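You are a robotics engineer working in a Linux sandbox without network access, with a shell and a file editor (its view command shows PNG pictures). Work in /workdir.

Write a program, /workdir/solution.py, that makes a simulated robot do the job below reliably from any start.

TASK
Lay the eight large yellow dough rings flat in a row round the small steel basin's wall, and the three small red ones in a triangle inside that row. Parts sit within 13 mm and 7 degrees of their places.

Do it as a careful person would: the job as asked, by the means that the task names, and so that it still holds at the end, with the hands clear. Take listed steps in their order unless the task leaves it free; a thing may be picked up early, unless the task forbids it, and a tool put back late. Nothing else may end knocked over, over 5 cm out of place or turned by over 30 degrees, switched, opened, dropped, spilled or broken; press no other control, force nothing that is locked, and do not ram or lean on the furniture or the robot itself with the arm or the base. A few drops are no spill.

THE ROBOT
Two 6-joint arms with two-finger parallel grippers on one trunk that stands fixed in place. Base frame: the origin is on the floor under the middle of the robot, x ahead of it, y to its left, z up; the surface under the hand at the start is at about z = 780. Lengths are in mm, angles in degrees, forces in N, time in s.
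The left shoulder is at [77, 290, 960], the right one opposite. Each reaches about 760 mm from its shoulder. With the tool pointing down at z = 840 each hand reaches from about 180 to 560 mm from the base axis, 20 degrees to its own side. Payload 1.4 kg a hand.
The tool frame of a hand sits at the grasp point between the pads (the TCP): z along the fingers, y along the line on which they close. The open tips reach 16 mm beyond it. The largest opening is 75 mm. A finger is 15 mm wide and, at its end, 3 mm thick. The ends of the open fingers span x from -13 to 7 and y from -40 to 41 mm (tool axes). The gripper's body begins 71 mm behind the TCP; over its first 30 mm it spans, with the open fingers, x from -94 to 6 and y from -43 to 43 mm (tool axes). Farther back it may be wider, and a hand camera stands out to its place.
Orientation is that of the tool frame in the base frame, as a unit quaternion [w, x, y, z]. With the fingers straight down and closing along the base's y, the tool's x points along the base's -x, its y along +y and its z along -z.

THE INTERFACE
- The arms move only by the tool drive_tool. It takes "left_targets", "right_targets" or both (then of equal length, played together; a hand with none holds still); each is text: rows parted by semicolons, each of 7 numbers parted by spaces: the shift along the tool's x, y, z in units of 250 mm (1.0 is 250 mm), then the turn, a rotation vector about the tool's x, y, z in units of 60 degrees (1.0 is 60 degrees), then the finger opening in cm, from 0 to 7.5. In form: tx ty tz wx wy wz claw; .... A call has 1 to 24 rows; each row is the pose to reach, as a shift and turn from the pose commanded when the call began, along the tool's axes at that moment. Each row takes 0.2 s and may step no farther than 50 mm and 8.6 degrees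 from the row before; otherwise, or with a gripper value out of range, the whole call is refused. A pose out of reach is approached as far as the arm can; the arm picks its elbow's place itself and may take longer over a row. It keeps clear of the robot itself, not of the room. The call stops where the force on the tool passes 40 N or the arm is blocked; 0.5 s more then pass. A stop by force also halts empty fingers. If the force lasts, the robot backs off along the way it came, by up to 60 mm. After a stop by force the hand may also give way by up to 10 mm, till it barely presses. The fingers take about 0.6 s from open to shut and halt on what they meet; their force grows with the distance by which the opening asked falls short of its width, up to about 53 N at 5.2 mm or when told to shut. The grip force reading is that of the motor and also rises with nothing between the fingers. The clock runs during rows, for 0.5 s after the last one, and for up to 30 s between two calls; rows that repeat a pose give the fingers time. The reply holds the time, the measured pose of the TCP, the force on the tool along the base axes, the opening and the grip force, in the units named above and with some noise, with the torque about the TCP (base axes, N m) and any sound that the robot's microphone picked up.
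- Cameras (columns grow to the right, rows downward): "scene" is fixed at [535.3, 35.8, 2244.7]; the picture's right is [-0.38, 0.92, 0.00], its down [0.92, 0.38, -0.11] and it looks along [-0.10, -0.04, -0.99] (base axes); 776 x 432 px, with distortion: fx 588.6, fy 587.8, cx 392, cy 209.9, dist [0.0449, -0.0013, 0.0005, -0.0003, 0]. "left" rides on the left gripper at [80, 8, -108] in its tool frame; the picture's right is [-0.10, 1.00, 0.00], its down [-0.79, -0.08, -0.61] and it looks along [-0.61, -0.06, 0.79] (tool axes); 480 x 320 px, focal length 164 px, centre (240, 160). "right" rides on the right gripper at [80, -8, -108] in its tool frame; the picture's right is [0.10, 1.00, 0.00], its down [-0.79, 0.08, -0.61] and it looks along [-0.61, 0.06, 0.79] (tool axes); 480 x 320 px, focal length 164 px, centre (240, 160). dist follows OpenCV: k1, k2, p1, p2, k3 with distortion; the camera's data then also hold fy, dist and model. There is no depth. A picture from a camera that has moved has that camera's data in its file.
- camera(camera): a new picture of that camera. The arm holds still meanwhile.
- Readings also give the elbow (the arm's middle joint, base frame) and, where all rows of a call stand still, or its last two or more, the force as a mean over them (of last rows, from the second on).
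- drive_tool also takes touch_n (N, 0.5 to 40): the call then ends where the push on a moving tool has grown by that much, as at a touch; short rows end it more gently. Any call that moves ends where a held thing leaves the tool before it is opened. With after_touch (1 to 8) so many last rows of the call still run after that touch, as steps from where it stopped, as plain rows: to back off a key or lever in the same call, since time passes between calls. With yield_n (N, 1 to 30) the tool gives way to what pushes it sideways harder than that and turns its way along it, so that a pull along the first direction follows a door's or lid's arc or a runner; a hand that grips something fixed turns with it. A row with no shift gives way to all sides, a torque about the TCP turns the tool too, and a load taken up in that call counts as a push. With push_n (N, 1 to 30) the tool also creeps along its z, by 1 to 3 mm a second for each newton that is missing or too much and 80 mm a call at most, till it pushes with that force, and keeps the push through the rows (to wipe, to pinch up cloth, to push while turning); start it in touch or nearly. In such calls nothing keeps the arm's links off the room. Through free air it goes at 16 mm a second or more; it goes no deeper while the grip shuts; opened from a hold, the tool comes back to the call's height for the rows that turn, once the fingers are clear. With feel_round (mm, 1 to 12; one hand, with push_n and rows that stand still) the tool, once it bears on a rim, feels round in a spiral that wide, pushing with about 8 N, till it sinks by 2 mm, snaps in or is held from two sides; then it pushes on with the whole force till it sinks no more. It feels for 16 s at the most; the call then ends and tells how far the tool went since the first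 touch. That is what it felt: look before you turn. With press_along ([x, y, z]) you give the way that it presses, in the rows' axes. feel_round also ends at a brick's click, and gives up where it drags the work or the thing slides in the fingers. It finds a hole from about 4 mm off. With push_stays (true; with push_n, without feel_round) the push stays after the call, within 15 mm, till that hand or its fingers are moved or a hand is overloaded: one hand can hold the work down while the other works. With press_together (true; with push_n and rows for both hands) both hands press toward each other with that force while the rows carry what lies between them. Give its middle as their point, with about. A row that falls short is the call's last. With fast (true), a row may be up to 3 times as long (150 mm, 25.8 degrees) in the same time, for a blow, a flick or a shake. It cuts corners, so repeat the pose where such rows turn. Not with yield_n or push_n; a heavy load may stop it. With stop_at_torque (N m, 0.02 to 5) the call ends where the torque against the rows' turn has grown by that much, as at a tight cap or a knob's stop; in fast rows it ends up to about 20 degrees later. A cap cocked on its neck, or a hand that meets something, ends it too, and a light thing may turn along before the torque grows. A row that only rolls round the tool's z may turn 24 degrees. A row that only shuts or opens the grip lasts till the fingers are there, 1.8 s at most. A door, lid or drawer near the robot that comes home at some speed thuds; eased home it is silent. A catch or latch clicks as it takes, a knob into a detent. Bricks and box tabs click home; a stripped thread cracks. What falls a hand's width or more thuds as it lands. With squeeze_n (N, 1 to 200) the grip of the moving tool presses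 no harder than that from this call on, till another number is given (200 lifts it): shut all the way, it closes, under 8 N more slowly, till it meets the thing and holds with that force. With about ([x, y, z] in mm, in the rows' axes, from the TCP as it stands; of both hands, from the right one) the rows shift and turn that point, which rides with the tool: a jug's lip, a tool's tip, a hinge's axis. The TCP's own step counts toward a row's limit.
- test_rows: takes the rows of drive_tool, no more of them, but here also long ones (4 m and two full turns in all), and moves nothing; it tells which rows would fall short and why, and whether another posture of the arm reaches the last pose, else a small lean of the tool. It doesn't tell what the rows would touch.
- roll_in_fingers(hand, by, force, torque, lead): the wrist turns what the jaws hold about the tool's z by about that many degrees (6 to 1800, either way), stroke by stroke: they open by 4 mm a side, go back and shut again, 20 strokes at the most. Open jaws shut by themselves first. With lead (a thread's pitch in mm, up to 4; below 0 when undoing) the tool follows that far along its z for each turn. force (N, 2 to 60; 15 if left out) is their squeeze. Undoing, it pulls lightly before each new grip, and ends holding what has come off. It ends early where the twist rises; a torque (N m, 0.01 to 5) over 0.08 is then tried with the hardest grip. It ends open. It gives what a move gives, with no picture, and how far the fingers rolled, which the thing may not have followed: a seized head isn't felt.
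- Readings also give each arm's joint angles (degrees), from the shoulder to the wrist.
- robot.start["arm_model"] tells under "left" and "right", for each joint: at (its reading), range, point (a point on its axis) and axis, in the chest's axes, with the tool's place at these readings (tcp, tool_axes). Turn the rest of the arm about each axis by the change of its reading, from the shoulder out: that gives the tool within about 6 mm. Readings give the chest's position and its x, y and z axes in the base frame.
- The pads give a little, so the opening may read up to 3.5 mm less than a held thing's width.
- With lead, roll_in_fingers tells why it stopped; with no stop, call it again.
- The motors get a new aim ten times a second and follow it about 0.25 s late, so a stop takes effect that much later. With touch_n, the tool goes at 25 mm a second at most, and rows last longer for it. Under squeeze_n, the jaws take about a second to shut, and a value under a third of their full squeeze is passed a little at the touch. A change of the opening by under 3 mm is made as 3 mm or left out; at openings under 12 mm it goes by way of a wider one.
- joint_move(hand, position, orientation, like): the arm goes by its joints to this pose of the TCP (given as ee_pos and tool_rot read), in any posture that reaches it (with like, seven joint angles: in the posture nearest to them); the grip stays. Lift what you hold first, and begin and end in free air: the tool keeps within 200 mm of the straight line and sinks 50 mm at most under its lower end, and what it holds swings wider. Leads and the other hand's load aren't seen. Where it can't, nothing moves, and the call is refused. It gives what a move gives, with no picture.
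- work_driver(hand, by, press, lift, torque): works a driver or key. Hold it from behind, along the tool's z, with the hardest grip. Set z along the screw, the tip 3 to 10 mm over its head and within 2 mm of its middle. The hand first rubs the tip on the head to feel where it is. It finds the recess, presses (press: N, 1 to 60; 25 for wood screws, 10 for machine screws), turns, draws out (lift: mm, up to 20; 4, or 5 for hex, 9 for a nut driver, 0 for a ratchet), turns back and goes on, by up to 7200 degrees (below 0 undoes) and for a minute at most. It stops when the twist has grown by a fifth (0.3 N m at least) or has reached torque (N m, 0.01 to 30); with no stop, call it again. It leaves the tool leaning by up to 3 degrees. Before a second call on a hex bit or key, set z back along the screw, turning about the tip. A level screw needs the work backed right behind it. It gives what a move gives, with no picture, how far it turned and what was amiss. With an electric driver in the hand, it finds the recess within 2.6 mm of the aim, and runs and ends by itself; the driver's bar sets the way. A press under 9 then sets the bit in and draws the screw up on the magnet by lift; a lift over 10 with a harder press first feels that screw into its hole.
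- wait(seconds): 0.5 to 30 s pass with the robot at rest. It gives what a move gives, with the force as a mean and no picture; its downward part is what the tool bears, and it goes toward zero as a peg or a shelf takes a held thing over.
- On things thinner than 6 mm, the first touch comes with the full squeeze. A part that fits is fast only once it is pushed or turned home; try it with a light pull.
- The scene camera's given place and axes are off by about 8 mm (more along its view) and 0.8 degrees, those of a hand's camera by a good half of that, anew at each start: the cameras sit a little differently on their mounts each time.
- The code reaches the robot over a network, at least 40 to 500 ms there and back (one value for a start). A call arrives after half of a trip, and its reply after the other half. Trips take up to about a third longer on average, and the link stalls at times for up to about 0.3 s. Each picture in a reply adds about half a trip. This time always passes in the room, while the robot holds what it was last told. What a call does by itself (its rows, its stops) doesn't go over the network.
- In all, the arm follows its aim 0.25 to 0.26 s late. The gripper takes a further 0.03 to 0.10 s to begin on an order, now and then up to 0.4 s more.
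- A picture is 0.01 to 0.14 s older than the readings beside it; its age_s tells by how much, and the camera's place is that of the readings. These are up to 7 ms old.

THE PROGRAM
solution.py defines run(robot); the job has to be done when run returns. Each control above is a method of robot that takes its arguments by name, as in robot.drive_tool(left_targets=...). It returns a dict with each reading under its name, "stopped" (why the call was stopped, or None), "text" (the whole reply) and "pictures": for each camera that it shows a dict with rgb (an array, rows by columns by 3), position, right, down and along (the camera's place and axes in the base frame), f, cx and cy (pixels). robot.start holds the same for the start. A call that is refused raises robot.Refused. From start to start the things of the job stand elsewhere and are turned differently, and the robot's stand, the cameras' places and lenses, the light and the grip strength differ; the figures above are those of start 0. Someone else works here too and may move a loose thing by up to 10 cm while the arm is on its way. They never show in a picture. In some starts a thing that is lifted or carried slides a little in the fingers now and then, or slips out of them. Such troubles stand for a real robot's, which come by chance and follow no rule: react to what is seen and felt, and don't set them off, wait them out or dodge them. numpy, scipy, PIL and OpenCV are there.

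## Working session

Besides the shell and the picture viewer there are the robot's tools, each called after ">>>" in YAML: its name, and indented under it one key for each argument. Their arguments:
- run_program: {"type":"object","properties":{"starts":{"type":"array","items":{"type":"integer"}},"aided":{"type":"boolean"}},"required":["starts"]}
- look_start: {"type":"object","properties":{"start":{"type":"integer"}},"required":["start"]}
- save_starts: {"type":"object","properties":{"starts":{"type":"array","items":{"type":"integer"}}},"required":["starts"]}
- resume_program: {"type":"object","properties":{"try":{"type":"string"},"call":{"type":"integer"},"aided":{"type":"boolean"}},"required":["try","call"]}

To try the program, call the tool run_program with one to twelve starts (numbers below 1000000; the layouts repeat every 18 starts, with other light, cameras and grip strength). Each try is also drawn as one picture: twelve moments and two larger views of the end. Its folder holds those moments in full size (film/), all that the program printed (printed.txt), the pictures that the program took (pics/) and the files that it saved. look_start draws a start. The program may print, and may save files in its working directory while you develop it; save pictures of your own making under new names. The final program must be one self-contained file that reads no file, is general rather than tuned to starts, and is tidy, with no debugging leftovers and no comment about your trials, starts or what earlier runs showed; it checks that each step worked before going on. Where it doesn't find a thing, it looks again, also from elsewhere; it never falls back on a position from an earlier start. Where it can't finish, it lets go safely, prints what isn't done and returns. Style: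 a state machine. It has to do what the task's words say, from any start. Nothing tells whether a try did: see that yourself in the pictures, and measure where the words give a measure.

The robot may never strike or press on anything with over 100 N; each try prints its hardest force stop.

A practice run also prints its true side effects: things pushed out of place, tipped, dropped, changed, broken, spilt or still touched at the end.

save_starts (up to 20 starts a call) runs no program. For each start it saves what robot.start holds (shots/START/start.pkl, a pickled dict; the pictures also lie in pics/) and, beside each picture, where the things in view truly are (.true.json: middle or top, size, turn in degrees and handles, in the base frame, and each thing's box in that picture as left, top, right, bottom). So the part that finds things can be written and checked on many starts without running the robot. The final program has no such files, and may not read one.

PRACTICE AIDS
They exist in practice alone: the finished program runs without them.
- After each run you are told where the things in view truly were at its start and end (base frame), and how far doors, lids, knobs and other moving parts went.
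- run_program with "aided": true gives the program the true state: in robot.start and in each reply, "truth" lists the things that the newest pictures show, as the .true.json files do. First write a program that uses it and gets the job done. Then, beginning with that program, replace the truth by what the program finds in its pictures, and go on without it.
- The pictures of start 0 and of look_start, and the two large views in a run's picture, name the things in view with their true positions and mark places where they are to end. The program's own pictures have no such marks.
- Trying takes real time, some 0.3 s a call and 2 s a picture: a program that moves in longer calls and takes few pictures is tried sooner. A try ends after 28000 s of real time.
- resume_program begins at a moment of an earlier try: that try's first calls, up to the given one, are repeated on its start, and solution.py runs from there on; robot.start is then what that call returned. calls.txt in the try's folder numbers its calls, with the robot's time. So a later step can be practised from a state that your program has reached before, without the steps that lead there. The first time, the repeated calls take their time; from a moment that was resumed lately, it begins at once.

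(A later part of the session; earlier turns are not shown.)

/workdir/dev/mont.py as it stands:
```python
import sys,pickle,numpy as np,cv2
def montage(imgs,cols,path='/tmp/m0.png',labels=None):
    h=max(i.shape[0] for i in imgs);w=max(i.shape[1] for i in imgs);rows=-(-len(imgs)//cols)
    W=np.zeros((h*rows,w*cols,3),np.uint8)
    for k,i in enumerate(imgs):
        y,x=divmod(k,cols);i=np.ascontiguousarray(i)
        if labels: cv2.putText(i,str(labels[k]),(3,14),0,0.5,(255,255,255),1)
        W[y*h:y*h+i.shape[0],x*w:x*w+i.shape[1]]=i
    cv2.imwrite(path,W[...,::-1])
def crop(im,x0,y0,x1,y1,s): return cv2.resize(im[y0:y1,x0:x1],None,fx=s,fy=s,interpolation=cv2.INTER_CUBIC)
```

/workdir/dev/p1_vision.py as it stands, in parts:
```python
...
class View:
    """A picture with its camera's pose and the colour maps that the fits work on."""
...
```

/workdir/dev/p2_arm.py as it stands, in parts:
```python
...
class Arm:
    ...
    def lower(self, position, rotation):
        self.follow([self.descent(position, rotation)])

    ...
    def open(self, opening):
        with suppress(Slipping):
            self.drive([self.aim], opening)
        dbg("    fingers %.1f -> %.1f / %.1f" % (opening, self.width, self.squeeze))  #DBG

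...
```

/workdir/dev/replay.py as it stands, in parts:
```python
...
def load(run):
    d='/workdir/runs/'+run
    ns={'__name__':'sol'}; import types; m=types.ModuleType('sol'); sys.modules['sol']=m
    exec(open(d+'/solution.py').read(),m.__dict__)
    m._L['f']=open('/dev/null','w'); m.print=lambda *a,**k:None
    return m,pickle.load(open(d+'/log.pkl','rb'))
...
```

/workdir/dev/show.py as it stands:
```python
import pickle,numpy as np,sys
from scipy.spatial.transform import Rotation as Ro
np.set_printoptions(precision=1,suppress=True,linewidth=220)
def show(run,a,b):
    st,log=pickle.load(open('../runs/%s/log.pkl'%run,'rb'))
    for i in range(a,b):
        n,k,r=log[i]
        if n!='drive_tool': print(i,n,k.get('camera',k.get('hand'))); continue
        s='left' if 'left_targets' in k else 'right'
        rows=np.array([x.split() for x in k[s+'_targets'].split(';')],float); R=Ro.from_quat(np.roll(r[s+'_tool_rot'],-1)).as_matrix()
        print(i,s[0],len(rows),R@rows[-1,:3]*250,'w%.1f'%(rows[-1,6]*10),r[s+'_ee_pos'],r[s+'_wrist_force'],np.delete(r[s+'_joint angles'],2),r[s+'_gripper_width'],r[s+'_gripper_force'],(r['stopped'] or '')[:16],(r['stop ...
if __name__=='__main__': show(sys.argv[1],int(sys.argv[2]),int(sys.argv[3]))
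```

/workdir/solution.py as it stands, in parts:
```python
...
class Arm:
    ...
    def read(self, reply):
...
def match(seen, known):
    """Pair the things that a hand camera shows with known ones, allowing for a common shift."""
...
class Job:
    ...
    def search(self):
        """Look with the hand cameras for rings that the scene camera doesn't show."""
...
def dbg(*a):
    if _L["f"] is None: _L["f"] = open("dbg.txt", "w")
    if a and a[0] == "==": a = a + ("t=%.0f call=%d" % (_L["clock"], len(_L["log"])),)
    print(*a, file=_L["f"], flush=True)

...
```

```bash
cd /workdir/dev && export OMP_NUM_THREADS=1 && python - <<'E'
import pickle,numpy as np
st,log=pickle.load(open('/workdir/runs/049_start727/log.pkl','rb'))
keys=set()
for i,(n,k,r) in enumerate(log):
    T=r.get('truth'); T=T.get('things',T) if isinstance(T,dict) else T
    for x in T or []:
        if 'dough' in x['name']: keys|=set(x)
print(keys)
T=log[-1][2]['truth']; T=T.get('things',T) if isinstance(T,dict) else T
for x in T:
    if 'red' in x['name']: print(x)
E
ls /workdir/runs/049_start727; grep -l broken /workdir/runs/*/*.txt | head; python show.py 049_start727 424 430 | cut -c1-260;  python show.py 049_start727 453 459 | cut -c1-260; python show.py 049_start727 483 493 | cut -c1-260; python show.py 049_start727 507 513 | cut -c1-260
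```

```text
{'top_z', 'corners', 'tilt', 'foot_top_z', 'centre', 'size', 'yaw', 'name'}
{'name': 'small red dough ring', 'centre': [454.0, -128.0, 789.0], 'size': [38.0, 38.0, 10.0], 'yaw': 46.0, 'tilt': 0, 'foot_top_z': [784.0, 794.0]}
{'name': 'small red dough ring', 'centre': [494.0, -108.0, 789.0], 'size': [38.0, 38.0, 10.0], 'yaw': -54.0, 'tilt': 0, 'foot_top_z': [784.0, 794.0]}
{'name': 'small red dough ring', 'centre': [458.0, -86.0, 789.0], 'size': [38.0, 38.0, 10.0], 'yaw': -3.0, 'tilt': 0, 'foot_top_z': [784.0, 794.0]}
calls.txt
dbg.txt
film
film.png
log.pkl
pics
printed.txt
solution.py
424 camera right
425 r 3 [ 2.5 -0.3  1.3] w53.4 [379.9, -313.0, 822.4] [-0.8, 0.8, 1.4] [ -6.9  22.7 114.2  38.6  91.3  41.8] 53.4 0.1   []
426 r 10 [ -2.8   0.6 -18.3] w53.4 [379.2, -312.1, 808.6] [-0.7, -0.7, 1.9] [ -6.9  24.3 115.8  35.4  91.2  41.9] 53.4 0.8 stopped in row 1 : the force on the tool c []
427 r 1 [0. 0. 0.] w40.1 [378.8, -312.3, 808.6] [0.2, 0.3, 0.6] [ -6.9  24.3 115.7  35.5  91.2  41.9] 40.2 0.0   []
428 r 1 [0. 0. 0.] w38.1 [378.8, -312.3, 808.6] [-1.2, 0.2, -0.2] [ -6.9  24.3 115.7  35.5  91.2  41.9] 37.5 0.5   []
429 r 1 [0. 0. 0.] w35.4 [378.8, -312.4, 808.6] [-1.0, -0.5, 1.0] [ -6.9  24.3 115.7  35.5  91.2  41.8] 33.8 2.1   []
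453 r 3 [3.2 4.3 1. ] w53.4 [291.9, -396.9, 824.4] [-0.5, 0.7, 0.9] [-17.2  -2.9 146.5  16.   89.7 -34. ] 53.8 0.0   []
454 r 9 [ -1.   -0.9 -15.9] w53.4 [293.2, -397.6, 809.2] [-0.6, 0.2, 1.5] [-17.3   0.4 147.9  11.2  89.7 -34.1] 53.8 0.1   []
455 r 3 [ 6.3 -1.7  8.6] w53.4 [293.8, -396.8, 809.6] [-0.2, 0.2, -0.4] [-17.    0.3 147.9  11.3  89.9 -33.9] 53.8 0.2   []
456 r 1 [0. 0. 0.] w40.1 [293.7, -397.1, 809.6] [-0.9, -0.2, -0.3] [-17.1   0.4 147.8  11.3  89.8 -34. ] 39.8 0.0   []
457 r 1 [0. 0. 0.] w37.7 [293.8, -397.3, 809.6] [-1.2, 0.7, -1.0] [-17.1   0.4 147.8  11.3  89.8 -34. ] 36.8 1.4   []
458 r 1 [0. 0. 0.] w34.7 [293.9, -397.1, 809.7] [-0.8, 0.4, -1.5] [-17.1   0.3 147.8  11.3  89.9 -33.9] 33.4 2.0   []
483 r 3 [1.6 0.1 2.1] w53.4 [394.2, -515.6, 810.8] [-0.7, 1.8, 0.9] [-38.4  55.9  64.5  70.8  83.7  27.1] 53.4 0.1   []
484 r 9 [ -0.4   0.2 -16. ] w53.4 [394.7, -516.5, 795.9] [0.8, -0.7, 1.2] [-38.4  57.1  65.6  68.2  83.7  27.2] 53.4 0.1   []
485 r 3 [ 5.8 -2.9 17. ] w53.4 [395.4, -515.4, 796.9] [1.0, -1.1, 0.1] [-38.2  56.9  65.7  68.3  83.7  27.1] 53.4 0.1   []
486 r 1 [0. 0. 0.] w40.1 [395.3, -515.4, 796.8] [0.3, -0.2, 0.1] [-38.2  56.9  65.7  68.2  83.7  27.1] 40.2 0.1   []
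487 r 1 [0. 0. 0.] w38.1 [395.3, -515.4, 796.8] [0.6, 0.7, 0.0] [-38.2  56.9  65.7  68.2  83.7  27.1] 37.5 0.1   []
488 r 1 [0. 0. 0.] w35.4 [395.3, -515.4, 796.9] [0.4, 0.1, 0.4] [-38.2  56.9  65.7  68.2  83.7  27.1] 35.4 0.1   []
489 r 7 [ 1.3 -1.2 80.8] w35.4 [394.9, -513.8, 861.2] [-0.7, -0.6, -1.4] [-38.1  52.   59.9  78.8  83.6  27.2] 35.4 0.1   []
490 camera right
491 r 7 [-14.1   3.9 -84.1] w35.4 [393.7, -516.3, 806.1] [0.0, 0.1, 2.1] [-38.4  56.7  64.2  70.7  83.9  27.1] 35.4 0.0   []
492 r 1 [0. 0. 0.] w53.4 [393.6, -516.2, 805.9] [-0.3, 0.0, 1.6] [-38.4  56.7  64.2  70.7  83.9  27.1] 53.4 0.0   []
507 r 3 [5.7 6.5 0.8] w53.4 [400.4, -514.2, 809.5] [0.5, -0.9, 1.4] [-33.4  46.3  78.9  54.7  89.4   9.1] 53.4 0.0   []
508 r 9 [ -0.7   1.7 -15.9] w53.4 [399.9, -514.6, 797.4] [1.0, 0.5, 0.2] [-33.5  47.5  79.9  52.7  89.4   9.1] 53.4 0.1 stopped in row 9  the force on the tool ch []
509 r 1 [0. 0. 0.] w39.7 [399.7, -514.6, 797.4] [-0.6, -1.0, 0.3] [-33.5  47.5  79.9  52.8  89.5   9.1] 39.3 0.1   []
510 r 1 [0. 0. 0.] w37.2 [399.7, -514.6, 797.4] [-1.0, -0.2, -0.4] [-33.5  47.5  79.9  52.8  89.5   9.1] 36.3 0.0   []
511 r 1 [0. 0. 0.] w34.2 [399.7, -514.5, 797.4] [-0.9, 0.2, 0.0] [-33.5  47.5  79.9  52.8  89.5   9.1] 33.6 0.6   []
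512 r 7 [ 2.8 -1.8 85.2] w33.6 [398.9, -512.8, 861.9] [0.3, 0.7, -2.3] [-33.3  42.3  73.7  64.2  89.5   9.2] 33.6 1.5   []
```

```bash
cd /workdir/runs && python - <<'E'
import re,glob
rows=[]
for f in sorted(glob.glob('04[4-9]_*/dbg.txt')):
    L=open(f).read().split('\n')
    for i,l in enumerate(L):
        m=re.match(r'    fingers ([\d.]+) -> ([\d.]+) / ([\d.]+)',l)
        if m and i+1<len(L) and L[i+1].startswith('  held'):
            prev=re.match(r'    fingers ([\d.]+) -> ([\d.]+) / ([\d.]+)',L[i-1])
            sq=[]
            for k in L[i+1:i+22]:
                mm=re.search(r'sq ([\d.]+) w ([\d.]+)',k)
                if mm: sq.append(float(mm.group(1)))
                if k.startswith('== SURVEY'): break
            rows.append((f[:12],float(m.group(2)),float(m.group(3)),max(sq),prev and (prev.group(2),prev.group(3))))
red=sorted([r for r in rows if r[1]<42],key=lambda r:r[1])
yel=sorted([r for r in rows if r[1]>=42],key=lambda r:r[1])
print(len(red),len(yel))
for r in red[:25]: print(r)
print()
for r in sorted(red,key=lambda r:-r[3])[:10]: print(r)
print()
for r in yel[:8]: print(r)
for r in sorted(yel,key=lambda r:-r[3])[:5]: print(r)
E
ls -d 0[0-3]*_start* | awk -F_ '{print $1}' | uniq -c | tr '\n' ' '; grep -l "dent\|broken" 0*/solution.py | awk -F_ '{print $1}' | uniq | tr '\n' ' '
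```

```text
183 704
('048_start708', 32.9, 2.7, 2.7, ('36.5', '0.6'))
('045_start255', 33.0, 2.9, 2.8, ('36.7', '0.9'))
('048_start708', 33.1, 2.8, 3.1, ('36.5', '1.3'))
('048_start711', 33.1, 3.4, 2.9, ('36.7', '0.8'))
('047_start255', 33.2, 2.7, 3.0, ('36.7', '0.7'))
('049_start719', 33.3, 2.1, 2.4, ('37.0', '0.5'))
('049_start727', 33.4, 2.0, 2.5, ('36.8', '1.4'))
('048_start700', 33.5, 2.2, 2.7, ('37.2', '0.5'))
('048_start711', 33.5, 2.1, 2.4, ('37.1', '0.5'))
('048_start711', 33.5, 0.3, 0.2, ('36.4', '0.1'))
('045_start244', 33.6, 1.9, 2.3, ('37.2', '1.1'))
('049_start727', 33.6, 0.6, 1.5, ('36.3', '0.0'))
('049_start719', 33.7, 1.6, 2.1, ('37.3', '1.1'))
('044_start228', 33.8, 1.8, 2.2, ('37.4', '0.3'))
('047_start262', 33.8, 2.0, 2.4, ('37.7', '1.5'))
('049_start727', 33.8, 2.1, 2.7, ('37.5', '0.5'))
('045_start251', 33.9, 1.7, 2.1, ('36.7', '0.7'))
('045_start241', 34.0, 2.0, 2.3, ('37.0', '0.1'))
('045_start250', 34.0, 2.4, 2.1, ('37.7', '0.8'))
('048_start705', 34.0, 2.4, 2.4, ('37.6', '0.7'))
('049_start715', 34.0, 1.8, 2.1, ('37.8', '0.9'))
('045_start255', 34.1, 1.5, 1.7, ('37.0', '0.7'))
('047_start259', 34.1, 0.6, 1.4, None)
('048_start709', 34.1, 1.9, 1.7, ('37.0', '0.6'))
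('045_start237', 34.2, 1.1, 1.5, ('37.1', '0.4'))

('048_start708', 33.1, 2.8, 3.1, ('36.5', '1.3'))
('049_start713', 34.6, 2.0, 3.1, ('37.3', '0.2'))
('047_start255', 33.2, 2.7, 3.0, ('36.7', '0.7'))
('048_start711', 33.1, 3.4, 2.9, ('36.7', '0.8'))
('047_start265', 34.8, 2.6, 2.9, ('37.5', '0.0'))
('045_start255', 33.0, 2.9, 2.8, ('36.7', '0.9'))
('048_start708', 32.9, 2.7, 2.7, ('36.5', '0.6'))
('048_start700', 33.5, 2.2, 2.7, ('37.2', '0.5'))
('049_start727', 33.8, 2.1, 2.7, ('37.5', '0.5'))
('045_start248', 34.3, 1.9, 2.6, None)

('048_start711', 47.9, 2.2, 2.4, ('51.5', '0.8'))
('047_start255', 48.2, 2.1, 2.1, ('51.7', '0.3'))
('048_start711', 48.2, 1.6, 2.5, ('51.8', '0.6'))
('048_start711', 48.2, 1.8, 2.1, ('51.8', '0.6'))
('048_start711', 48.2, 1.0, 1.0, ('51.8', '0.6'))
('049_start727', 48.3, 1.6, 2.2, ('52.0', '1.3'))
('048_start700', 48.4, 1.6, 2.1, ('52.1', '0.6'))
('049_start715', 48.4, 1.4, 2.0, ('52.2', '1.0'))
('044_start219', 50.4, 2.5, 4.2, ('52.9', '0.0'))
('048_start711', 48.2, 1.6, 2.5, ('51.8', '0.6'))
('049_start727', 48.8, 1.8, 2.5, ('52.4', '1.0'))
('047_start266', 50.2, 2.0, 2.5, ('52.8', '0.0'))
('044_start227', 50.5, 1.5, 2.5, ('53.2', '0.1'))
      1 002       1 003       2 004       1 005       1 006       1 007       2 008       2 009       2 010       2 011       1 012       1 013       1 014       1 015       1 016       1 017       4 018       1 019       1 020       1 021       1 022       1 023       1 024       1 025       1 026       1 027       1 028       1 029       1 030       1 031       1 032       6 033       1 034       8 035       1 036       3 037       8 038       1 039 018 031 032 033 035 038 040 041 042 043 044 045 047 048 049 
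```

```bash
cd /workdir/dev && python - <<'E'
import pickle,numpy as np
st,log=pickle.load(open('/workdir/runs/049_start727/log.pkl','rb'))
for i,(n,k,r) in enumerate(log):
    t=r.get('text','')
    if 'sound' in t.lower() or 'heard' in t.lower(): print(i,[l for l in t.split('\n') if 'sound' in l.lower() or 'heard' in l.lower()])
for i in (491,492,493): print(log[i][2]['text'][:900]); print()
E
sed -n 488,500p /workdir/runs/049_start727/calls.txt | cut -c1-150; cat > /workdir/solution.py <<'E'
def run(robot):
    print(robot.start["clock"])
E
```

```text
clock: 966.2
left_ee_pos: [125.5, 558.1, 1005.1]
left_tool_rot: [-0.009, -0.603, 0.798, 0.004]
left_wrist_force: [0.1, 0.7, 0.0]
left_mean force: [0.57, -0.17, -0.09]
left_wrist_torque: [0.03, 0.0, 0.01]
left_gripper_width: 57.7
left_gripper_force: 0.0
left_joint angles: [-75.0, 9.0, 0.0, 89.3, 82.3, 91.0, -0.7]
left_elbow: [76.0, 359.1, 1220.8]
right_ee_pos: [393.7, -516.3, 806.1]
right_tool_rot: [-0.094, 0.542, 0.833, 0.062]
right_wrist_force: [0.0, 0.1, 2.1]
right_mean force: [0.53, -0.25, 1.25]
right_wrist_torque: [0.06, 0.03, -0.02]
right_gripper_width: 35.4
right_gripper_force: 0.0
right_joint angles: [-38.4, 56.7, 0.0, 64.2, 70.7, 83.9, 27.1]
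right_elbow: [249.0, -449.2, 1105.2]
right joints allow a turn about the tool's z of: [90.0, -150.0]
chest position: [0.1, 0.0, 959.9]
chest axes: [[1.0, 0.0, 0.0], [0.0, 1.0, 0.0], [0.0, 0.0, 1.0]]

clock: 967.3
left_ee_pos: [125.5, 558.1, 1005.1]
left_tool_rot: [-0.009, -0.603, 0.798, 0.004]
left_wrist_force: [0.4, -0.2, -0.2]
left_mean force: [-0.02, 0.36, -0.2]
left_wrist_torque: [0.0, 0.04, -0.01]
left_gripper_width: 57.7
left_gripper_force: 0.1
left_joint angles: [-75.0, 9.0, 0.0, 89.3, 82.3, 91.0, -0.7]
left_elbow: [76.0, 359.1, 1220.8]
right_ee_pos: [393.6, -516.2, 805.9]
right_tool_rot: [-0.095, 0.542, 0.833, 0.063]
right_wrist_force: [-0.3, 0.0, 1.6]
right_mean force: [0.06, 0.08, 1.45]
right_wrist_torque: [0.08, 0.0, 0.01]
right_gripper_width: 53.4
right_gripper_force: 0.0
right_joint angles: [-38.4, 56.7, 0.0, 64.2, 70.7, 83.9, 27.1]
right_elbow: [249.0, -449.2, 1105.2]
right joints allow a turn about the tool's z of: [90.0, -150.0]
chest position: [0.1, 0.0, 959.9]
chest axes: [[1.0, 0.0, 0.0], [0.0, 1.0, 0.0], [0.0, 0.0, 1.0]]

clock: 969.2
left_ee_pos: [125.5, 558.1, 1005.1]
left_tool_rot: [-0.009, -0.603, 0.798, 0.004]
left_wrist_force: [0.0, -0.3, 0.6]
left_mean force: [-0.03, 0.05, -0.16]
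left_wrist_torque: [0.02, 0.03, -0.01]
left_gripper_width: 57.7
left_gripper_force: 0.1
left_joint angles: [-75.0, 9.0, 0.0, 89.3, 82.3, 91.0, -0.7]
left_elbow: [76.0, 359.1, 1220.8]
right_ee_pos: [394.8, -515.8, 857.9]
right_tool_rot: [-0.091, 0.542, 0.833, 0.062]
right_wrist_force: [-0.2, 0.0, -1.7]
right_mean force: [0.07, 0.16, -1.44]
right_wrist_torque: [0.01, -0.04, -0.04]
right_gripper_width: 53.4
right_gripper_force: 0.0
right_joint angles: [-38.3, 53.0, 0.0, 58.9, 79.2, 83.8, 27.2]
right_elbow: [241.0, -443.1, 1118.8]
right joints allow a turn about the tool's z of: [90.0, -150.0]
chest position: [0.1, 0.0, 959.9]
chest axes: [[1.0, 0.0, 0.0], [0.0, 1.0, 0.0], [0.0, 0.0, 1.0]]

488 960.0 s drive_tool
489 961.5 s drive_tool
490 963.6 s drive_tool
491 963.9 s camera
492 966.2 s drive_tool
493 967.3 s drive_tool
494 969.2 s drive_tool
495 972.6 s drive_tool
496 973.9 s joint_move
497 974.1 s camera
498 977.9 s drive_tool
499 983.5 s drive_tool
500 985.6 s drive_tool
```

>>> resume_program:
  try: "049_start727"
  call: 484

```text
start 727: the program ran to its end; ended at 954 s after 0 calls; force stops 0; side effects: none; picture: runs/050_start727/film.png
truly, at the start (base frame, mm): small steel basin middle [466.0, -108.0, 799.0], turned -93.0 degrees; large yellow dough ring middle [328.0, 400.0, 797.0], turned -62.0 degrees; large yellow dough ring middle [311.0, 316.0, 797.0], turned -175.0 degrees; large yellow dough ring middle [273.0, 215.0, 793.0], turned -140.0 degrees; large yellow dough ring middle [321.0, 107.0, 797.0], turned -123.0 degrees; large yellow dough ring middle [441.0, 368.0, 797.0], turned 81.0 degrees; large yellow dough ring middle [428.0, 281.0, 797.0], turned -175.0 degrees; large yellow dough ring middle [431.0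, 200.0, 797.0], turned 85.0 degrees; large yellow dough ring middle [443.0, 85.0, 793.0], turned -111.0 degrees; small red dough ring middle [296.0, -387.0, 791.0], turned 18.0 degrees; small red dough ring middle [377.0, -307.0, 797.0], turned -79.0 degrees; small red dough ring middle [398.0, -500.0, 792.0], turned -165.0 degrees; bottle cap middle [410.0, 642.0, 1028.0], turned -90.0 degrees; green water bottle middle [410.0, 642.0, 907.0], turned -90.0 degrees; narrow pastry board middle [355.0, -375.0, 786.0], turned -90.0 degrees; wide pastry board middle [375.0, 247.0, 786.0], turned -100.0 degrees
truly, at the end (base frame, mm): small steel basin middle [466.0, -107.0, 799.0], turned -94.0 degrees; large yellow dough ring middle [391.0, -109.0, 789.0], turned -41.0 degrees; large yellow dough ring middle [416.0, -164.0, 789.0], turned -65.0 degrees; large yellow dough ring middle [519.0, -161.0, 789.0], turned 5.0 degrees; large yellow dough ring middle [542.0, -107.0, 789.0], turned 75.0 degrees; large yellow dough ring middle [466.0, -31.0, 789.0], turned -9.0 degrees; large yellow dough ring middle [469.0, -182.0, 789.0], turned 18.0 degrees; large yellow dough ring middle [414.0, -53.0, 789.0], turned -86.0 degrees; large yellow dough ring middle [520.0, -54.0, 789.0], turned 67.0 degrees; small red dough ring middle [454.0, -128.0, 789.0], turned 46.0 degrees; small red dough ring middle [494.0, -108.0, 789.0], turned -54.0 degrees; small red dough ring middle [398.0, -500.0, 792.0], turned -165.0 degrees; narrow pastry board middle [355.0, -375.0, 786.0], turned -90.0 degrees; kitchen scale tare button middle [654.0, -505.0, 799.0], slid to -0.0 (shut 0.0, open 2.0); bottle cap middle [410.0, 642.0, 1028.0], turned -90.0 degrees; green water bottle middle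 [410.0, 642.0, 907.0], turned -90.0 degrees
truly, parts that move: kitchen scale tare button slides from 0 (shut) to 2 (open) mm: -0 at the start, -0 to -0 on the way, -0 at the end
953.8
```

```bash
cd /workdir/dev && python - <<'E'
import sys,pickle,numpy as np,cv2
from mont import *
st,log=pickle.load(open('/workdir/runs/049_start727/log.pkl','rb'))
ims=[];lab=[]
for i in range(478,524):
    n,k,r=log[i]
    if n=='camera' and k['camera']=='right':
        p=r['pictures'][k['camera']]; ims.append(crop(p['rgb'],150,60,330,220,2)); lab.append('%d'%(i))
print(lab)
montage(ims[:12],4,labels=lab)
E
python show.py 049_start727 515 524 | cut -c1-220
```

```text
['478', '480', '482', '490', '500', '502', '504', '506', '513', '516', '518', '520']
515 r 15 [-137.2   66.8   -0.8] w33.6 [452.3, -78.5, 859.8] [4.0, 1.2, -1.0] [ 28.1  39.6  77.6  59.3  71.5 -91.8] 33.6 1.1   []
516 camera right
517 r 7 [ -9.   -3.6 -58.7] w33.6 [451.6, -75.4, 830.8] [0.4, 0.2, 0.7] [ 28.3  41.9  80.6  54.   71.1 -91.6] 33.6 1.0   []
518 camera right
519 r 5 [ -0.1  -0.3 -14.2] w33.6 [453.2, -73.9, 816.2] [-0.6, -0.4, 1.9] [ 28.3  43.2  81.7  51.3  71.1 -91.5] 33.6 1.0   []
520 camera right
521 r 3 [ 1.4  0.8 -0.1] w33.6 [453.3, -73.5, 813.9] [1.0, -0.4, 1.2] [ 28.4  43.5  81.9  50.9  71.1 -91.5] 33.6 0.6   []
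522 r 9 [ -1.6  -1.2 -16.4] w33.6 [454.2, -74.0, 804.8] [-0.3, 0.6, 1.6] [ 28.3  44.2  82.8  49.   71.2 -91.6] 33.6 0.7 stopped in row 9  the force on the tool ch []
523 r 1 [0. 0. 0.] w41.4 [454.5, -73.3, 805.4] [-0.2, -0.2, 0.3] [ 28.3  44.2  82.8  48.9  71.2 -91.6] 41.6 0.1   []
```

View /tmp/m0.png

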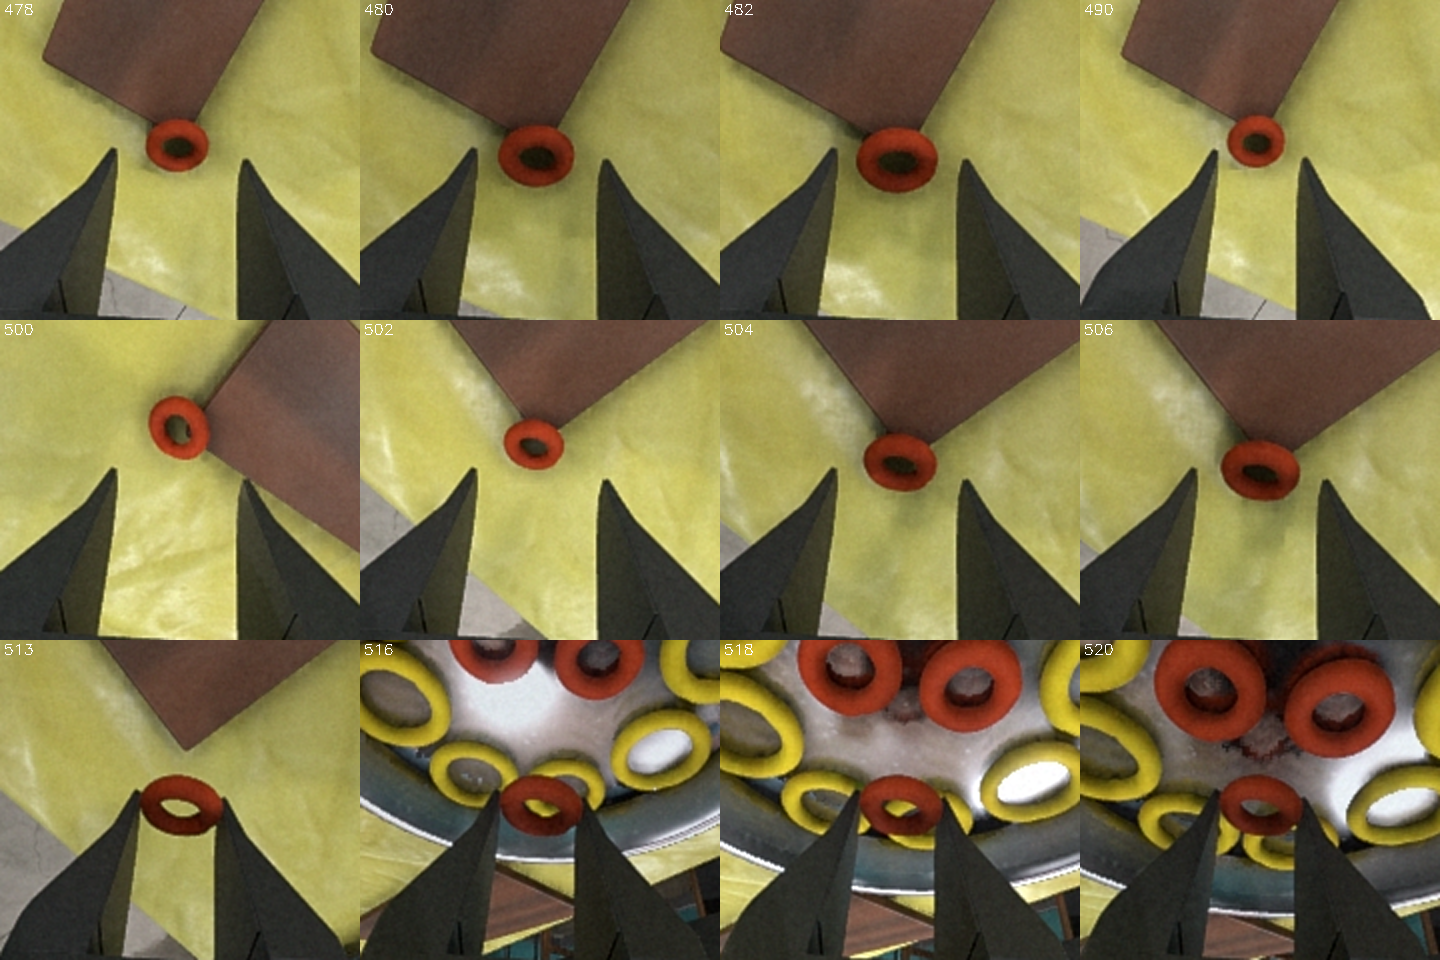

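```bash
cd /workdir/dev && cat > mkreplay.py <<'E'
import pickle,sys
run,a,b=sys.argv[1],int(sys.argv[2]),int(sys.argv[3])
st,log=pickle.load(open('/workdir/runs/%s/log.pkl'%run,'rb'))
calls=[(n,k) for n,k,r in log[a:b] if n!='camera']
open('/workdir/solution.py','w').write('CALLS=%r\ndef run(robot):\n    for n,k in CALLS:\n        r=getattr(robot,n)(**k)\n        print(r["right_ee_pos"],r["right_gripper_width"],r["right_gripper_force"],r["right_wrist_force"],(r["stopped"] or "")[:20])\n'%calls)
E
python mkreplay.py 049_start727 484 513
```

```text
(no output)
```

>>> resume_program:
  try: "049_start727"
  call: 484

```text
start 727: the program ran to its end; ended at 1001 s after 23 calls; force stops 0; side effects: rg red broken; rg red is still touched; picture: runs/051_start727/film.png
truly, at the start (base frame, mm): small steel basin middle [466.0, -108.0, 799.0], turned -93.0 degrees; large yellow dough ring middle [328.0, 400.0, 797.0], turned -62.0 degrees; large yellow dough ring middle [311.0, 316.0, 797.0], turned -175.0 degrees; large yellow dough ring middle [273.0, 215.0, 793.0], turned -140.0 degrees; large yellow dough ring middle [321.0, 107.0, 797.0], turned -123.0 degrees; large yellow dough ring middle [441.0, 368.0, 797.0], turned 81.0 degrees; large yellow dough ring middle [428.0, 281.0, 797.0], turned -175.0 degrees; large yellow dough ring middle [431.0, 200.0, 797.0], turned 85.0 degrees; large yellow dough ring middle [443.0, 85.0, 793.0], turned -111.0 degrees; small red dough ring middle [296.0, -387.0, 791.0], turned 18.0 degrees; small red dough ring middle [377.0, -307.0, 797.0], turned -79.0 degrees; small red dough ring middle [398.0, -500.0, 792.0], turned -165.0 degrees; bottle cap middle [410.0, 642.0, 1028.0], turned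 -90.0 degrees; green water bottle middle [410.0, 642.0, 907.0], turned -90.0 degrees; narrow pastry board middle [355.0, -375.0, 786.0], turned -90.0 degrees; wide pastry board middle [375.0, 247.0, 786.0], turned -100.0 degrees
truly, at the end (base frame, mm): small steel basin middle [466.0, -107.0, 799.0], turned -94.0 degrees; large yellow dough ring middle [391.0, -109.0, 789.0], turned -41.0 degrees; large yellow dough ring middle [416.0, -164.0, 789.0], turned -65.0 degrees; large yellow dough ring middle [519.0, -161.0, 789.0], turned 5.0 degrees; large yellow dough ring middle [542.0, -107.0, 789.0], turned 75.0 degrees; large yellow dough ring middle [466.0, -31.0, 789.0], turned -9.0 degrees; large yellow dough ring middle [469.0, -182.0, 789.0], turned 18.0 degrees; large yellow dough ring middle [414.0, -53.0, 789.0], turned -86.0 degrees; large yellow dough ring middle [520.0, -54.0, 789.0], turned 67.0 degrees; small red dough ring middle [454.0, -128.0, 789.0], turned 46.0 degrees; small red dough ring middle [494.0, -108.0, 789.0], turned -54.0 degrees; small red dough ring middle [397.0, -499.0, 857.0], turned -167.0 degrees; narrow pastry board middle [355.0, -375.0, 786.0], turned -90.0 degrees; kitchen scale tare button middle [654.0, -505.0, 799.0], slid to -0.0 (shut 0.0, open 2.0); bottle cap middle [410.0, 642.0, 1028.0], turned -90.0 degrees; green water bottle middle [410.0, 642.0, 907.0], turned -90.0 degrees
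truly, parts that move: kitchen scale tare button slides from 0 (shut) to 2 (open) mm: -0 at the start, -0 to -0 on the way, -0 at the end
[394.3, -515.9, 796.0] 53.4 0.1 [-0.6, 0.7, 1.5] 
[394.9, -514.8, 797.0] 53.4 0.1 [-0.6, 1.0, 0.1] 
[395.0, -514.9, 797.1] 40.2 0.1 [0.0, 0.0, -0.9] 
[395.0, -515.0, 797.1] 37.5 0.4 [0.3, -0.4, 0.1] 
[395.0, -515.0, 797.1] 35.0 0.1 [0.4, 0.0, 0.1] 
[394.2, -513.6, 861.2] 35.0 0.1 [1.0, 0.2, -2.0] 
[394.2, -516.9, 807.0] 35.0 0.0 [0.7, -0.3, 1.2] 
[394.1, -516.8, 806.9] 52.9 0.1 [-0.7, 0.7, 1.3] 
[394.5, -515.5, 858.0] 52.9 0.1 [-0.1, 0.0, -1.4] 
[266.9, -461.2, 1008.3] 52.9 0.0 [1.5, -2.5, 2.3] 
[129.0, -556.9, 1004.4] 52.9 0.1 [0.8, -2.6, 0.4] 
[128.4, -557.0, 1004.5] 52.9 0.1 [0.6, -3.3, 1.9] 
[365.7, -475.7, 906.0] 52.9 0.1 [-3.4, 1.5, -1.1] 
[399.6, -509.1, 861.8] 52.9 0.0 [-4.2, 2.0, 0.3] 
[395.9, -510.2, 859.3] 52.9 0.0 [-2.9, 2.5, -0.5] 
[396.6, -515.4, 822.8] 52.9 0.0 [-0.3, 0.2, 2.3] 
[399.2, -516.7, 810.6] 52.9 0.0 [1.3, 0.9, 2.0] 
[400.6, -514.3, 809.9] 52.9 0.1 [0.4, -0.6, 1.0] 
[399.7, -514.7, 797.0] 52.9 0.1 [0.2, -0.4, 1.0] stopped in row 9 (ri
[399.5, -514.7, 797.0] 39.8 0.0 [-0.3, 0.1, 0.8] 
[399.5, -514.7, 797.0] 36.8 0.1 [0.0, 1.1, 0.1] 
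[399.5, -514.6, 797.0] 34.0 0.6 [-0.7, 0.3, 0.2] stopped in row 1 (ri
[398.5, -513.0, 863.4] 34.0 0.5 [-0.6, 0.4, -1.7]
```

```bash
cd /workdir/dev && python mkreplay.py 049_start727 484 494
```

```text
(no output)
```

>>> resume_program:
  try: "049_start727"
  call: 484

```text
start 727: the program ran to its end; ended at 969 s after 9 calls; force stops 0; side effects: rg red broken; picture: runs/052_start727/film.png
truly, at the start (base frame, mm): small steel basin middle [466.0, -108.0, 799.0], turned -93.0 degrees; large yellow dough ring middle [328.0, 400.0, 797.0], turned -62.0 degrees; large yellow dough ring middle [311.0, 316.0, 797.0], turned -175.0 degrees; large yellow dough ring middle [273.0, 215.0, 793.0], turned -140.0 degrees; large yellow dough ring middle [321.0, 107.0, 797.0], turned -123.0 degrees; large yellow dough ring middle [441.0, 368.0, 797.0], turned 81.0 degrees; large yellow dough ring middle [428.0, 281.0, 797.0], turned -175.0 degrees; large yellow dough ring middle [431.0, 200.0, 797.0], turned 85.0 degrees; large yellow dough ring middle [443.0, 85.0, 793.0], turned -111.0 degrees; small red dough ring middle [296.0, -387.0, 791.0], turned 18.0 degrees; small red dough ring middle [377.0, -307.0, 797.0], turned -79.0 degrees; small red dough ring middle [398.0, -500.0, 792.0], turned -165.0 degrees; bottle cap middle [410.0, 642.0, 1028.0], turned -90.0 degrees; green water bottle middle [410.0, 642.0, 907.0], turned -90.0 degrees; narrow pastry board middle [355.0, -375.0, 786.0], turned -90.0 degrees; wide pastry board middle [375.0, 247.0, 786.0], turned -100.0 degrees
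truly, at the end (base frame, mm): small steel basin middle [466.0, -107.0, 799.0], turned -94.0 degrees; large yellow dough ring middle [391.0, -109.0, 789.0], turned -41.0 degrees; large yellow dough ring middle [416.0, -164.0, 789.0], turned -65.0 degrees; large yellow dough ring middle [519.0, -161.0, 789.0], turned 5.0 degrees; large yellow dough ring middle [542.0, -107.0, 789.0], turned 75.0 degrees; large yellow dough ring middle [466.0, -31.0, 789.0], turned -9.0 degrees; large yellow dough ring middle [469.0, -182.0, 789.0], turned 18.0 degrees; large yellow dough ring middle [414.0, -53.0, 789.0], turned -86.0 degrees; large yellow dough ring middle [520.0, -54.0, 789.0], turned 67.0 degrees; small red dough ring middle [454.0, -128.0, 789.0], turned 46.0 degrees; small red dough ring middle [494.0, -108.0, 789.0], turned -54.0 degrees; small red dough ring middle [399.0, -499.0, 792.0], turned -166.0 degrees; narrow pastry board middle [355.0, -375.0, 786.0], turned -90.0 degrees; kitchen scale tare button middle [654.0, -505.0, 799.0], slid to -0.0 (shut 0.0, open 2.0); bottle cap middle [410.0, 642.0, 1028.0], turned -90.0 degrees; green water bottle middle [410.0, 642.0, 907.0], turned -90.0 degrees
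truly, parts that move: kitchen scale tare button slides from 0 (shut) to 2 (open) mm: -0 at the start, -0 to -0 on the way, -0 at the end
[394.3, -515.9, 796.0] 53.4 0.1 [-0.6, 0.7, 1.5] 
[394.9, -514.8, 797.0] 53.4 0.1 [-0.6, 1.0, 0.1] 
[395.0, -514.9, 797.1] 40.2 0.1 [0.0, 0.0, -0.9] 
[395.0, -515.0, 797.1] 37.5 0.4 [0.3, -0.4, 0.1] 
[395.0, -515.0, 797.1] 35.0 0.1 [0.4, 0.0, 0.1] 
[394.2, -513.6, 861.2] 35.0 0.1 [1.0, 0.2, -2.0] 
[394.2, -516.9, 807.0] 35.0 0.0 [0.7, -0.3, 1.2] 
[394.1, -516.8, 806.9] 52.9 0.1 [-0.7, 0.7, 1.3] 
[394.5, -515.5, 858.0] 52.9 0.1 [-0.1, 0.0, -1.4]
```

```bash
cd /workdir/dev && python mkreplay.py 049_start727 484 490
```

```text
(no output)
```

>>> resume_program:
  try: "049_start727"
  call: 484

```text
start 727: the program ran to its end; ended at 964 s after 6 calls; force stops 0; side effects: rg red broken; picture: runs/053_start727/film.png
truly, at the start (base frame, mm): small steel basin middle [466.0, -108.0, 799.0], turned -93.0 degrees; large yellow dough ring middle [328.0, 400.0, 797.0], turned -62.0 degrees; large yellow dough ring middle [311.0, 316.0, 797.0], turned -175.0 degrees; large yellow dough ring middle [273.0, 215.0, 793.0], turned -140.0 degrees; large yellow dough ring middle [321.0, 107.0, 797.0], turned -123.0 degrees; large yellow dough ring middle [441.0, 368.0, 797.0], turned 81.0 degrees; large yellow dough ring middle [428.0, 281.0, 797.0], turned -175.0 degrees; large yellow dough ring middle [431.0, 200.0, 797.0], turned 85.0 degrees; large yellow dough ring middle [443.0, 85.0, 793.0], turned -111.0 degrees; small red dough ring middle [296.0, -387.0, 791.0], turned 18.0 degrees; small red dough ring middle [377.0, -307.0, 797.0], turned -79.0 degrees; small red dough ring middle [398.0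, -500.0, 792.0], turned -165.0 degrees; bottle cap middle [410.0, 642.0, 1028.0], turned -90.0 degrees; green water bottle middle [410.0, 642.0, 907.0], turned -90.0 degrees; narrow pastry board middle [355.0, -375.0, 786.0], turned -90.0 degrees; wide pastry board middle [375.0, 247.0, 786.0], turned -100.0 degrees
truly, at the end (base frame, mm): small steel basin middle [466.0, -107.0, 799.0], turned -94.0 degrees; large yellow dough ring middle [391.0, -109.0, 789.0], turned -41.0 degrees; large yellow dough ring middle [416.0, -164.0, 789.0], turned -65.0 degrees; large yellow dough ring middle [519.0, -161.0, 789.0], turned 5.0 degrees; large yellow dough ring middle [542.0, -107.0, 789.0], turned 75.0 degrees; large yellow dough ring middle [466.0, -31.0, 789.0], turned -9.0 degrees; large yellow dough ring middle [469.0, -182.0, 789.0], turned 18.0 degrees; large yellow dough ring middle [414.0, -53.0, 789.0], turned -86.0 degrees; large yellow dough ring middle [520.0, -54.0, 789.0], turned 67.0 degrees; small red dough ring middle [454.0, -128.0, 789.0], turned 46.0 degrees; small red dough ring middle [494.0, -108.0, 789.0], turned -54.0 degrees; small red dough ring middle [399.0, -499.0, 792.0], turned -166.0 degrees; narrow pastry board middle [355.0, -375.0, 786.0], turned -90.0 degrees; kitchen scale tare button middle [654.0, -505.0, 799.0], slid to -0.0 (shut 0.0, open 2.0); bottle cap middle [410.0, 642.0, 1028.0], turned -90.0 degrees; green water bottle middle [410.0, 642.0, 907.0], turned -90.0 degrees
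truly, parts that move: kitchen scale tare button slides from 0 (shut) to 2 (open) mm: -0 at the start, -0 to -0 on the way, -0 at the end
[394.3, -515.9, 796.0] 53.4 0.1 [-0.6, 0.7, 1.5] 
[394.9, -514.8, 797.0] 53.4 0.1 [-0.6, 1.0, 0.1] 
[395.0, -514.9, 797.1] 40.2 0.1 [0.0, 0.0, -0.9] 
[395.0, -515.0, 797.1] 37.5 0.4 [0.3, -0.4, 0.1] 
[395.0, -515.0, 797.1] 35.0 0.1 [0.4, 0.0, 0.1] 
[394.4, -513.8, 861.4] 35.0 0.1 [1.2, 0.0, -1.9]
```

```bash
cd /workdir/runs && python - <<'E'
import re,glob,numpy as np
rows=[]
num=r'\[\s*(-?[\d.]+)\s+(-?[\d.]+)\s+(-?[\d.]+)\s*\]'
for f in sorted(glob.glob('04[4-9]_*/dbg.txt')):
    L=open(f).read().split('\n')
    for i,l in enumerate(L):
        m=re.match(r'    fingers ([\d.]+) -> ([\d.]+) / ([\d.]+)',l)
        if m and i+1<len(L) and L[i+1].startswith('  held'):
            h=L[i+1]
            g=re.match(r'  held '+num,h); t=re.search(r'exp tilt (\d+) true d '+num,h); s=re.search(r'-> d '+num,h)
            if not t: continue
            low=[k for k in L[i-12:i] if k.startswith('  low 13')]
            d=low and re.search(r' d '+num,low[-1])
            rows.append((f[:12],float(m.group(2))<42,int(t.group(1)),float(g.group(3)),[float(x) for x in t.groups()[1:]],s and [float(x) for x in s.groups()],float(d.group(3)) if d else np.nan,float(m.group(3))))
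for red in (0,1):
  for lean in (0,1):
    R=[r for r in rows if r[1]==red and (r[2]>10)==lean]
    ok=[r for r in R if r[4][2]<30]
    z=np.array([r[4][2] for r in ok]); x=np.array([r[4][0] for r in ok])
    sz=np.array([r[5][2] for r in ok if r[5]])
    print('red' if red else 'yel','lean' if lean else 'flat',len(R),'missed',[(r[0],r[2],r[6]) for r in R if r[4][2]>=30])
    print('   planned z %.1f true dz mean %.1f sd %.1f pct'%(np.mean([r[3] for r in ok]),z.mean(),z.std()),np.percentile(z,[1,10,90,99]).round(1),'dx mean %.1f sd %.1f'%(x.mean(),x.std()),'seen dz mean %.1f sd %.1f'%(sz.mean(),sz.std()), 'lowest sq',np.sort([r[7] for r in ok])[:8])
E
```

```text
yel flat 575 missed [('044_start216', 0, 0.3), ('045_start241', 2, -1.0), ('045_start244', 1, 1.1), ('045_start248', 2, 1.7), ('047_start256', 0, -1.4), ('047_start259', 1, 0.2), ('048_start711', 1, 0.1)]
   planned z 11.9 true dz mean -0.3 sd 1.8 pct [-3.7 -1.8  1.3  3.7] dx mean 2.2 sd 3.4 seen dz mean -0.8 sd 1.0 lowest sq [0.  0.  0.  0.1 0.1 0.2 0.2 0.2]
yel lean 129 missed [('044_start222', 19, 1.8), ('045_start255', 17, -0.2), ('048_start708', 19, -1.2), ('048_start708', 17, -1.0)]
   planned z 11.2 true dz mean -0.8 sd 2.8 pct [-6.4 -4.5  2.9  5.8] dx mean 1.4 sd 3.1 seen dz mean -1.0 sd 1.9 lowest sq [0.2 0.3 0.3 0.4 0.4 0.4 0.4 0.5]
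red flat 118 missed [('048_start711', 1, nan)]
   planned z 11.3 true dz mean -0.8 sd 1.1 pct [-3.2 -2.   0.5  1.7] dx mean 0.5 sd 2.3 seen dz mean -0.7 sd 0.6 lowest sq [0.1 0.2 0.5 0.5 0.6 0.6 0.6 0.7]
red lean 65 missed [('047_start269', 34, 0.9), ('049_start727', 27, -0.1)]
   planned z 11.1 true dz mean -0.7 sd 1.9 pct [-4.7 -2.8  1.5  4.4] dx mean 0.3 sd 2.9 seen dz mean -0.2 sd 1.5 lowest sq [0.4 0.6 0.6 0.7 0.7 0.8 0.8 0.8]
```

```bash
cd /workdir/dev && export OMP_NUM_THREADS=1 && python - <<'E'
from rec import *
import glob
st,log=pickle.load(open('/workdir/runs/049_start715/log.pkl','rb'))
for i in (595,602):
    v=View(log[i][2]['pictures']['left']); m=v.maps['yellow']>0.5
    box=np.zeros_like(m); box[(180 if i==595 else 100):240,220:280]=1
    print('bottle',np.percentile(v.redness[m&box],[5,50,95,99]).round(2).tolist())
lo=[]
for f in sorted(glob.glob('/workdir/shots/*/start.pkl'))[:400:3]:
    s=pickle.load(open(f,'rb'))
    for cam in ('scene','left'):
        v=View(s['pictures'][cam]); m=(v.maps['yellow']>0.6)&(v.rgb[...,1]>70)
        lab,n=ndimage.label(m)
        cl=(v.yellowness > 0.27) & (abs(v.redness) < 0.09) & (v.rgb[...,1] > 60)
        if m.sum()>200: lo.append((np.percentile(v.redness[m],30),np.median(v.redness[cl]),cam=='scene'))
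lo=np.array(lo); print(len(lo),np.percentile(lo[:,0],[0,1,5,50,100]).round(3).tolist(),np.percentile(lo[:,1],[0,1,5,50,100]).round(3).tolist())
E
```

```text
bottle [-0.2, -0.16, -0.09, -0.05]
bottle [-0.23, -0.2, -0.08, -0.07]
26 [0.036, 0.037, 0.038, 0.06, 0.095] [-0.003, 0.001, 0.011, 0.03, 0.068]
```

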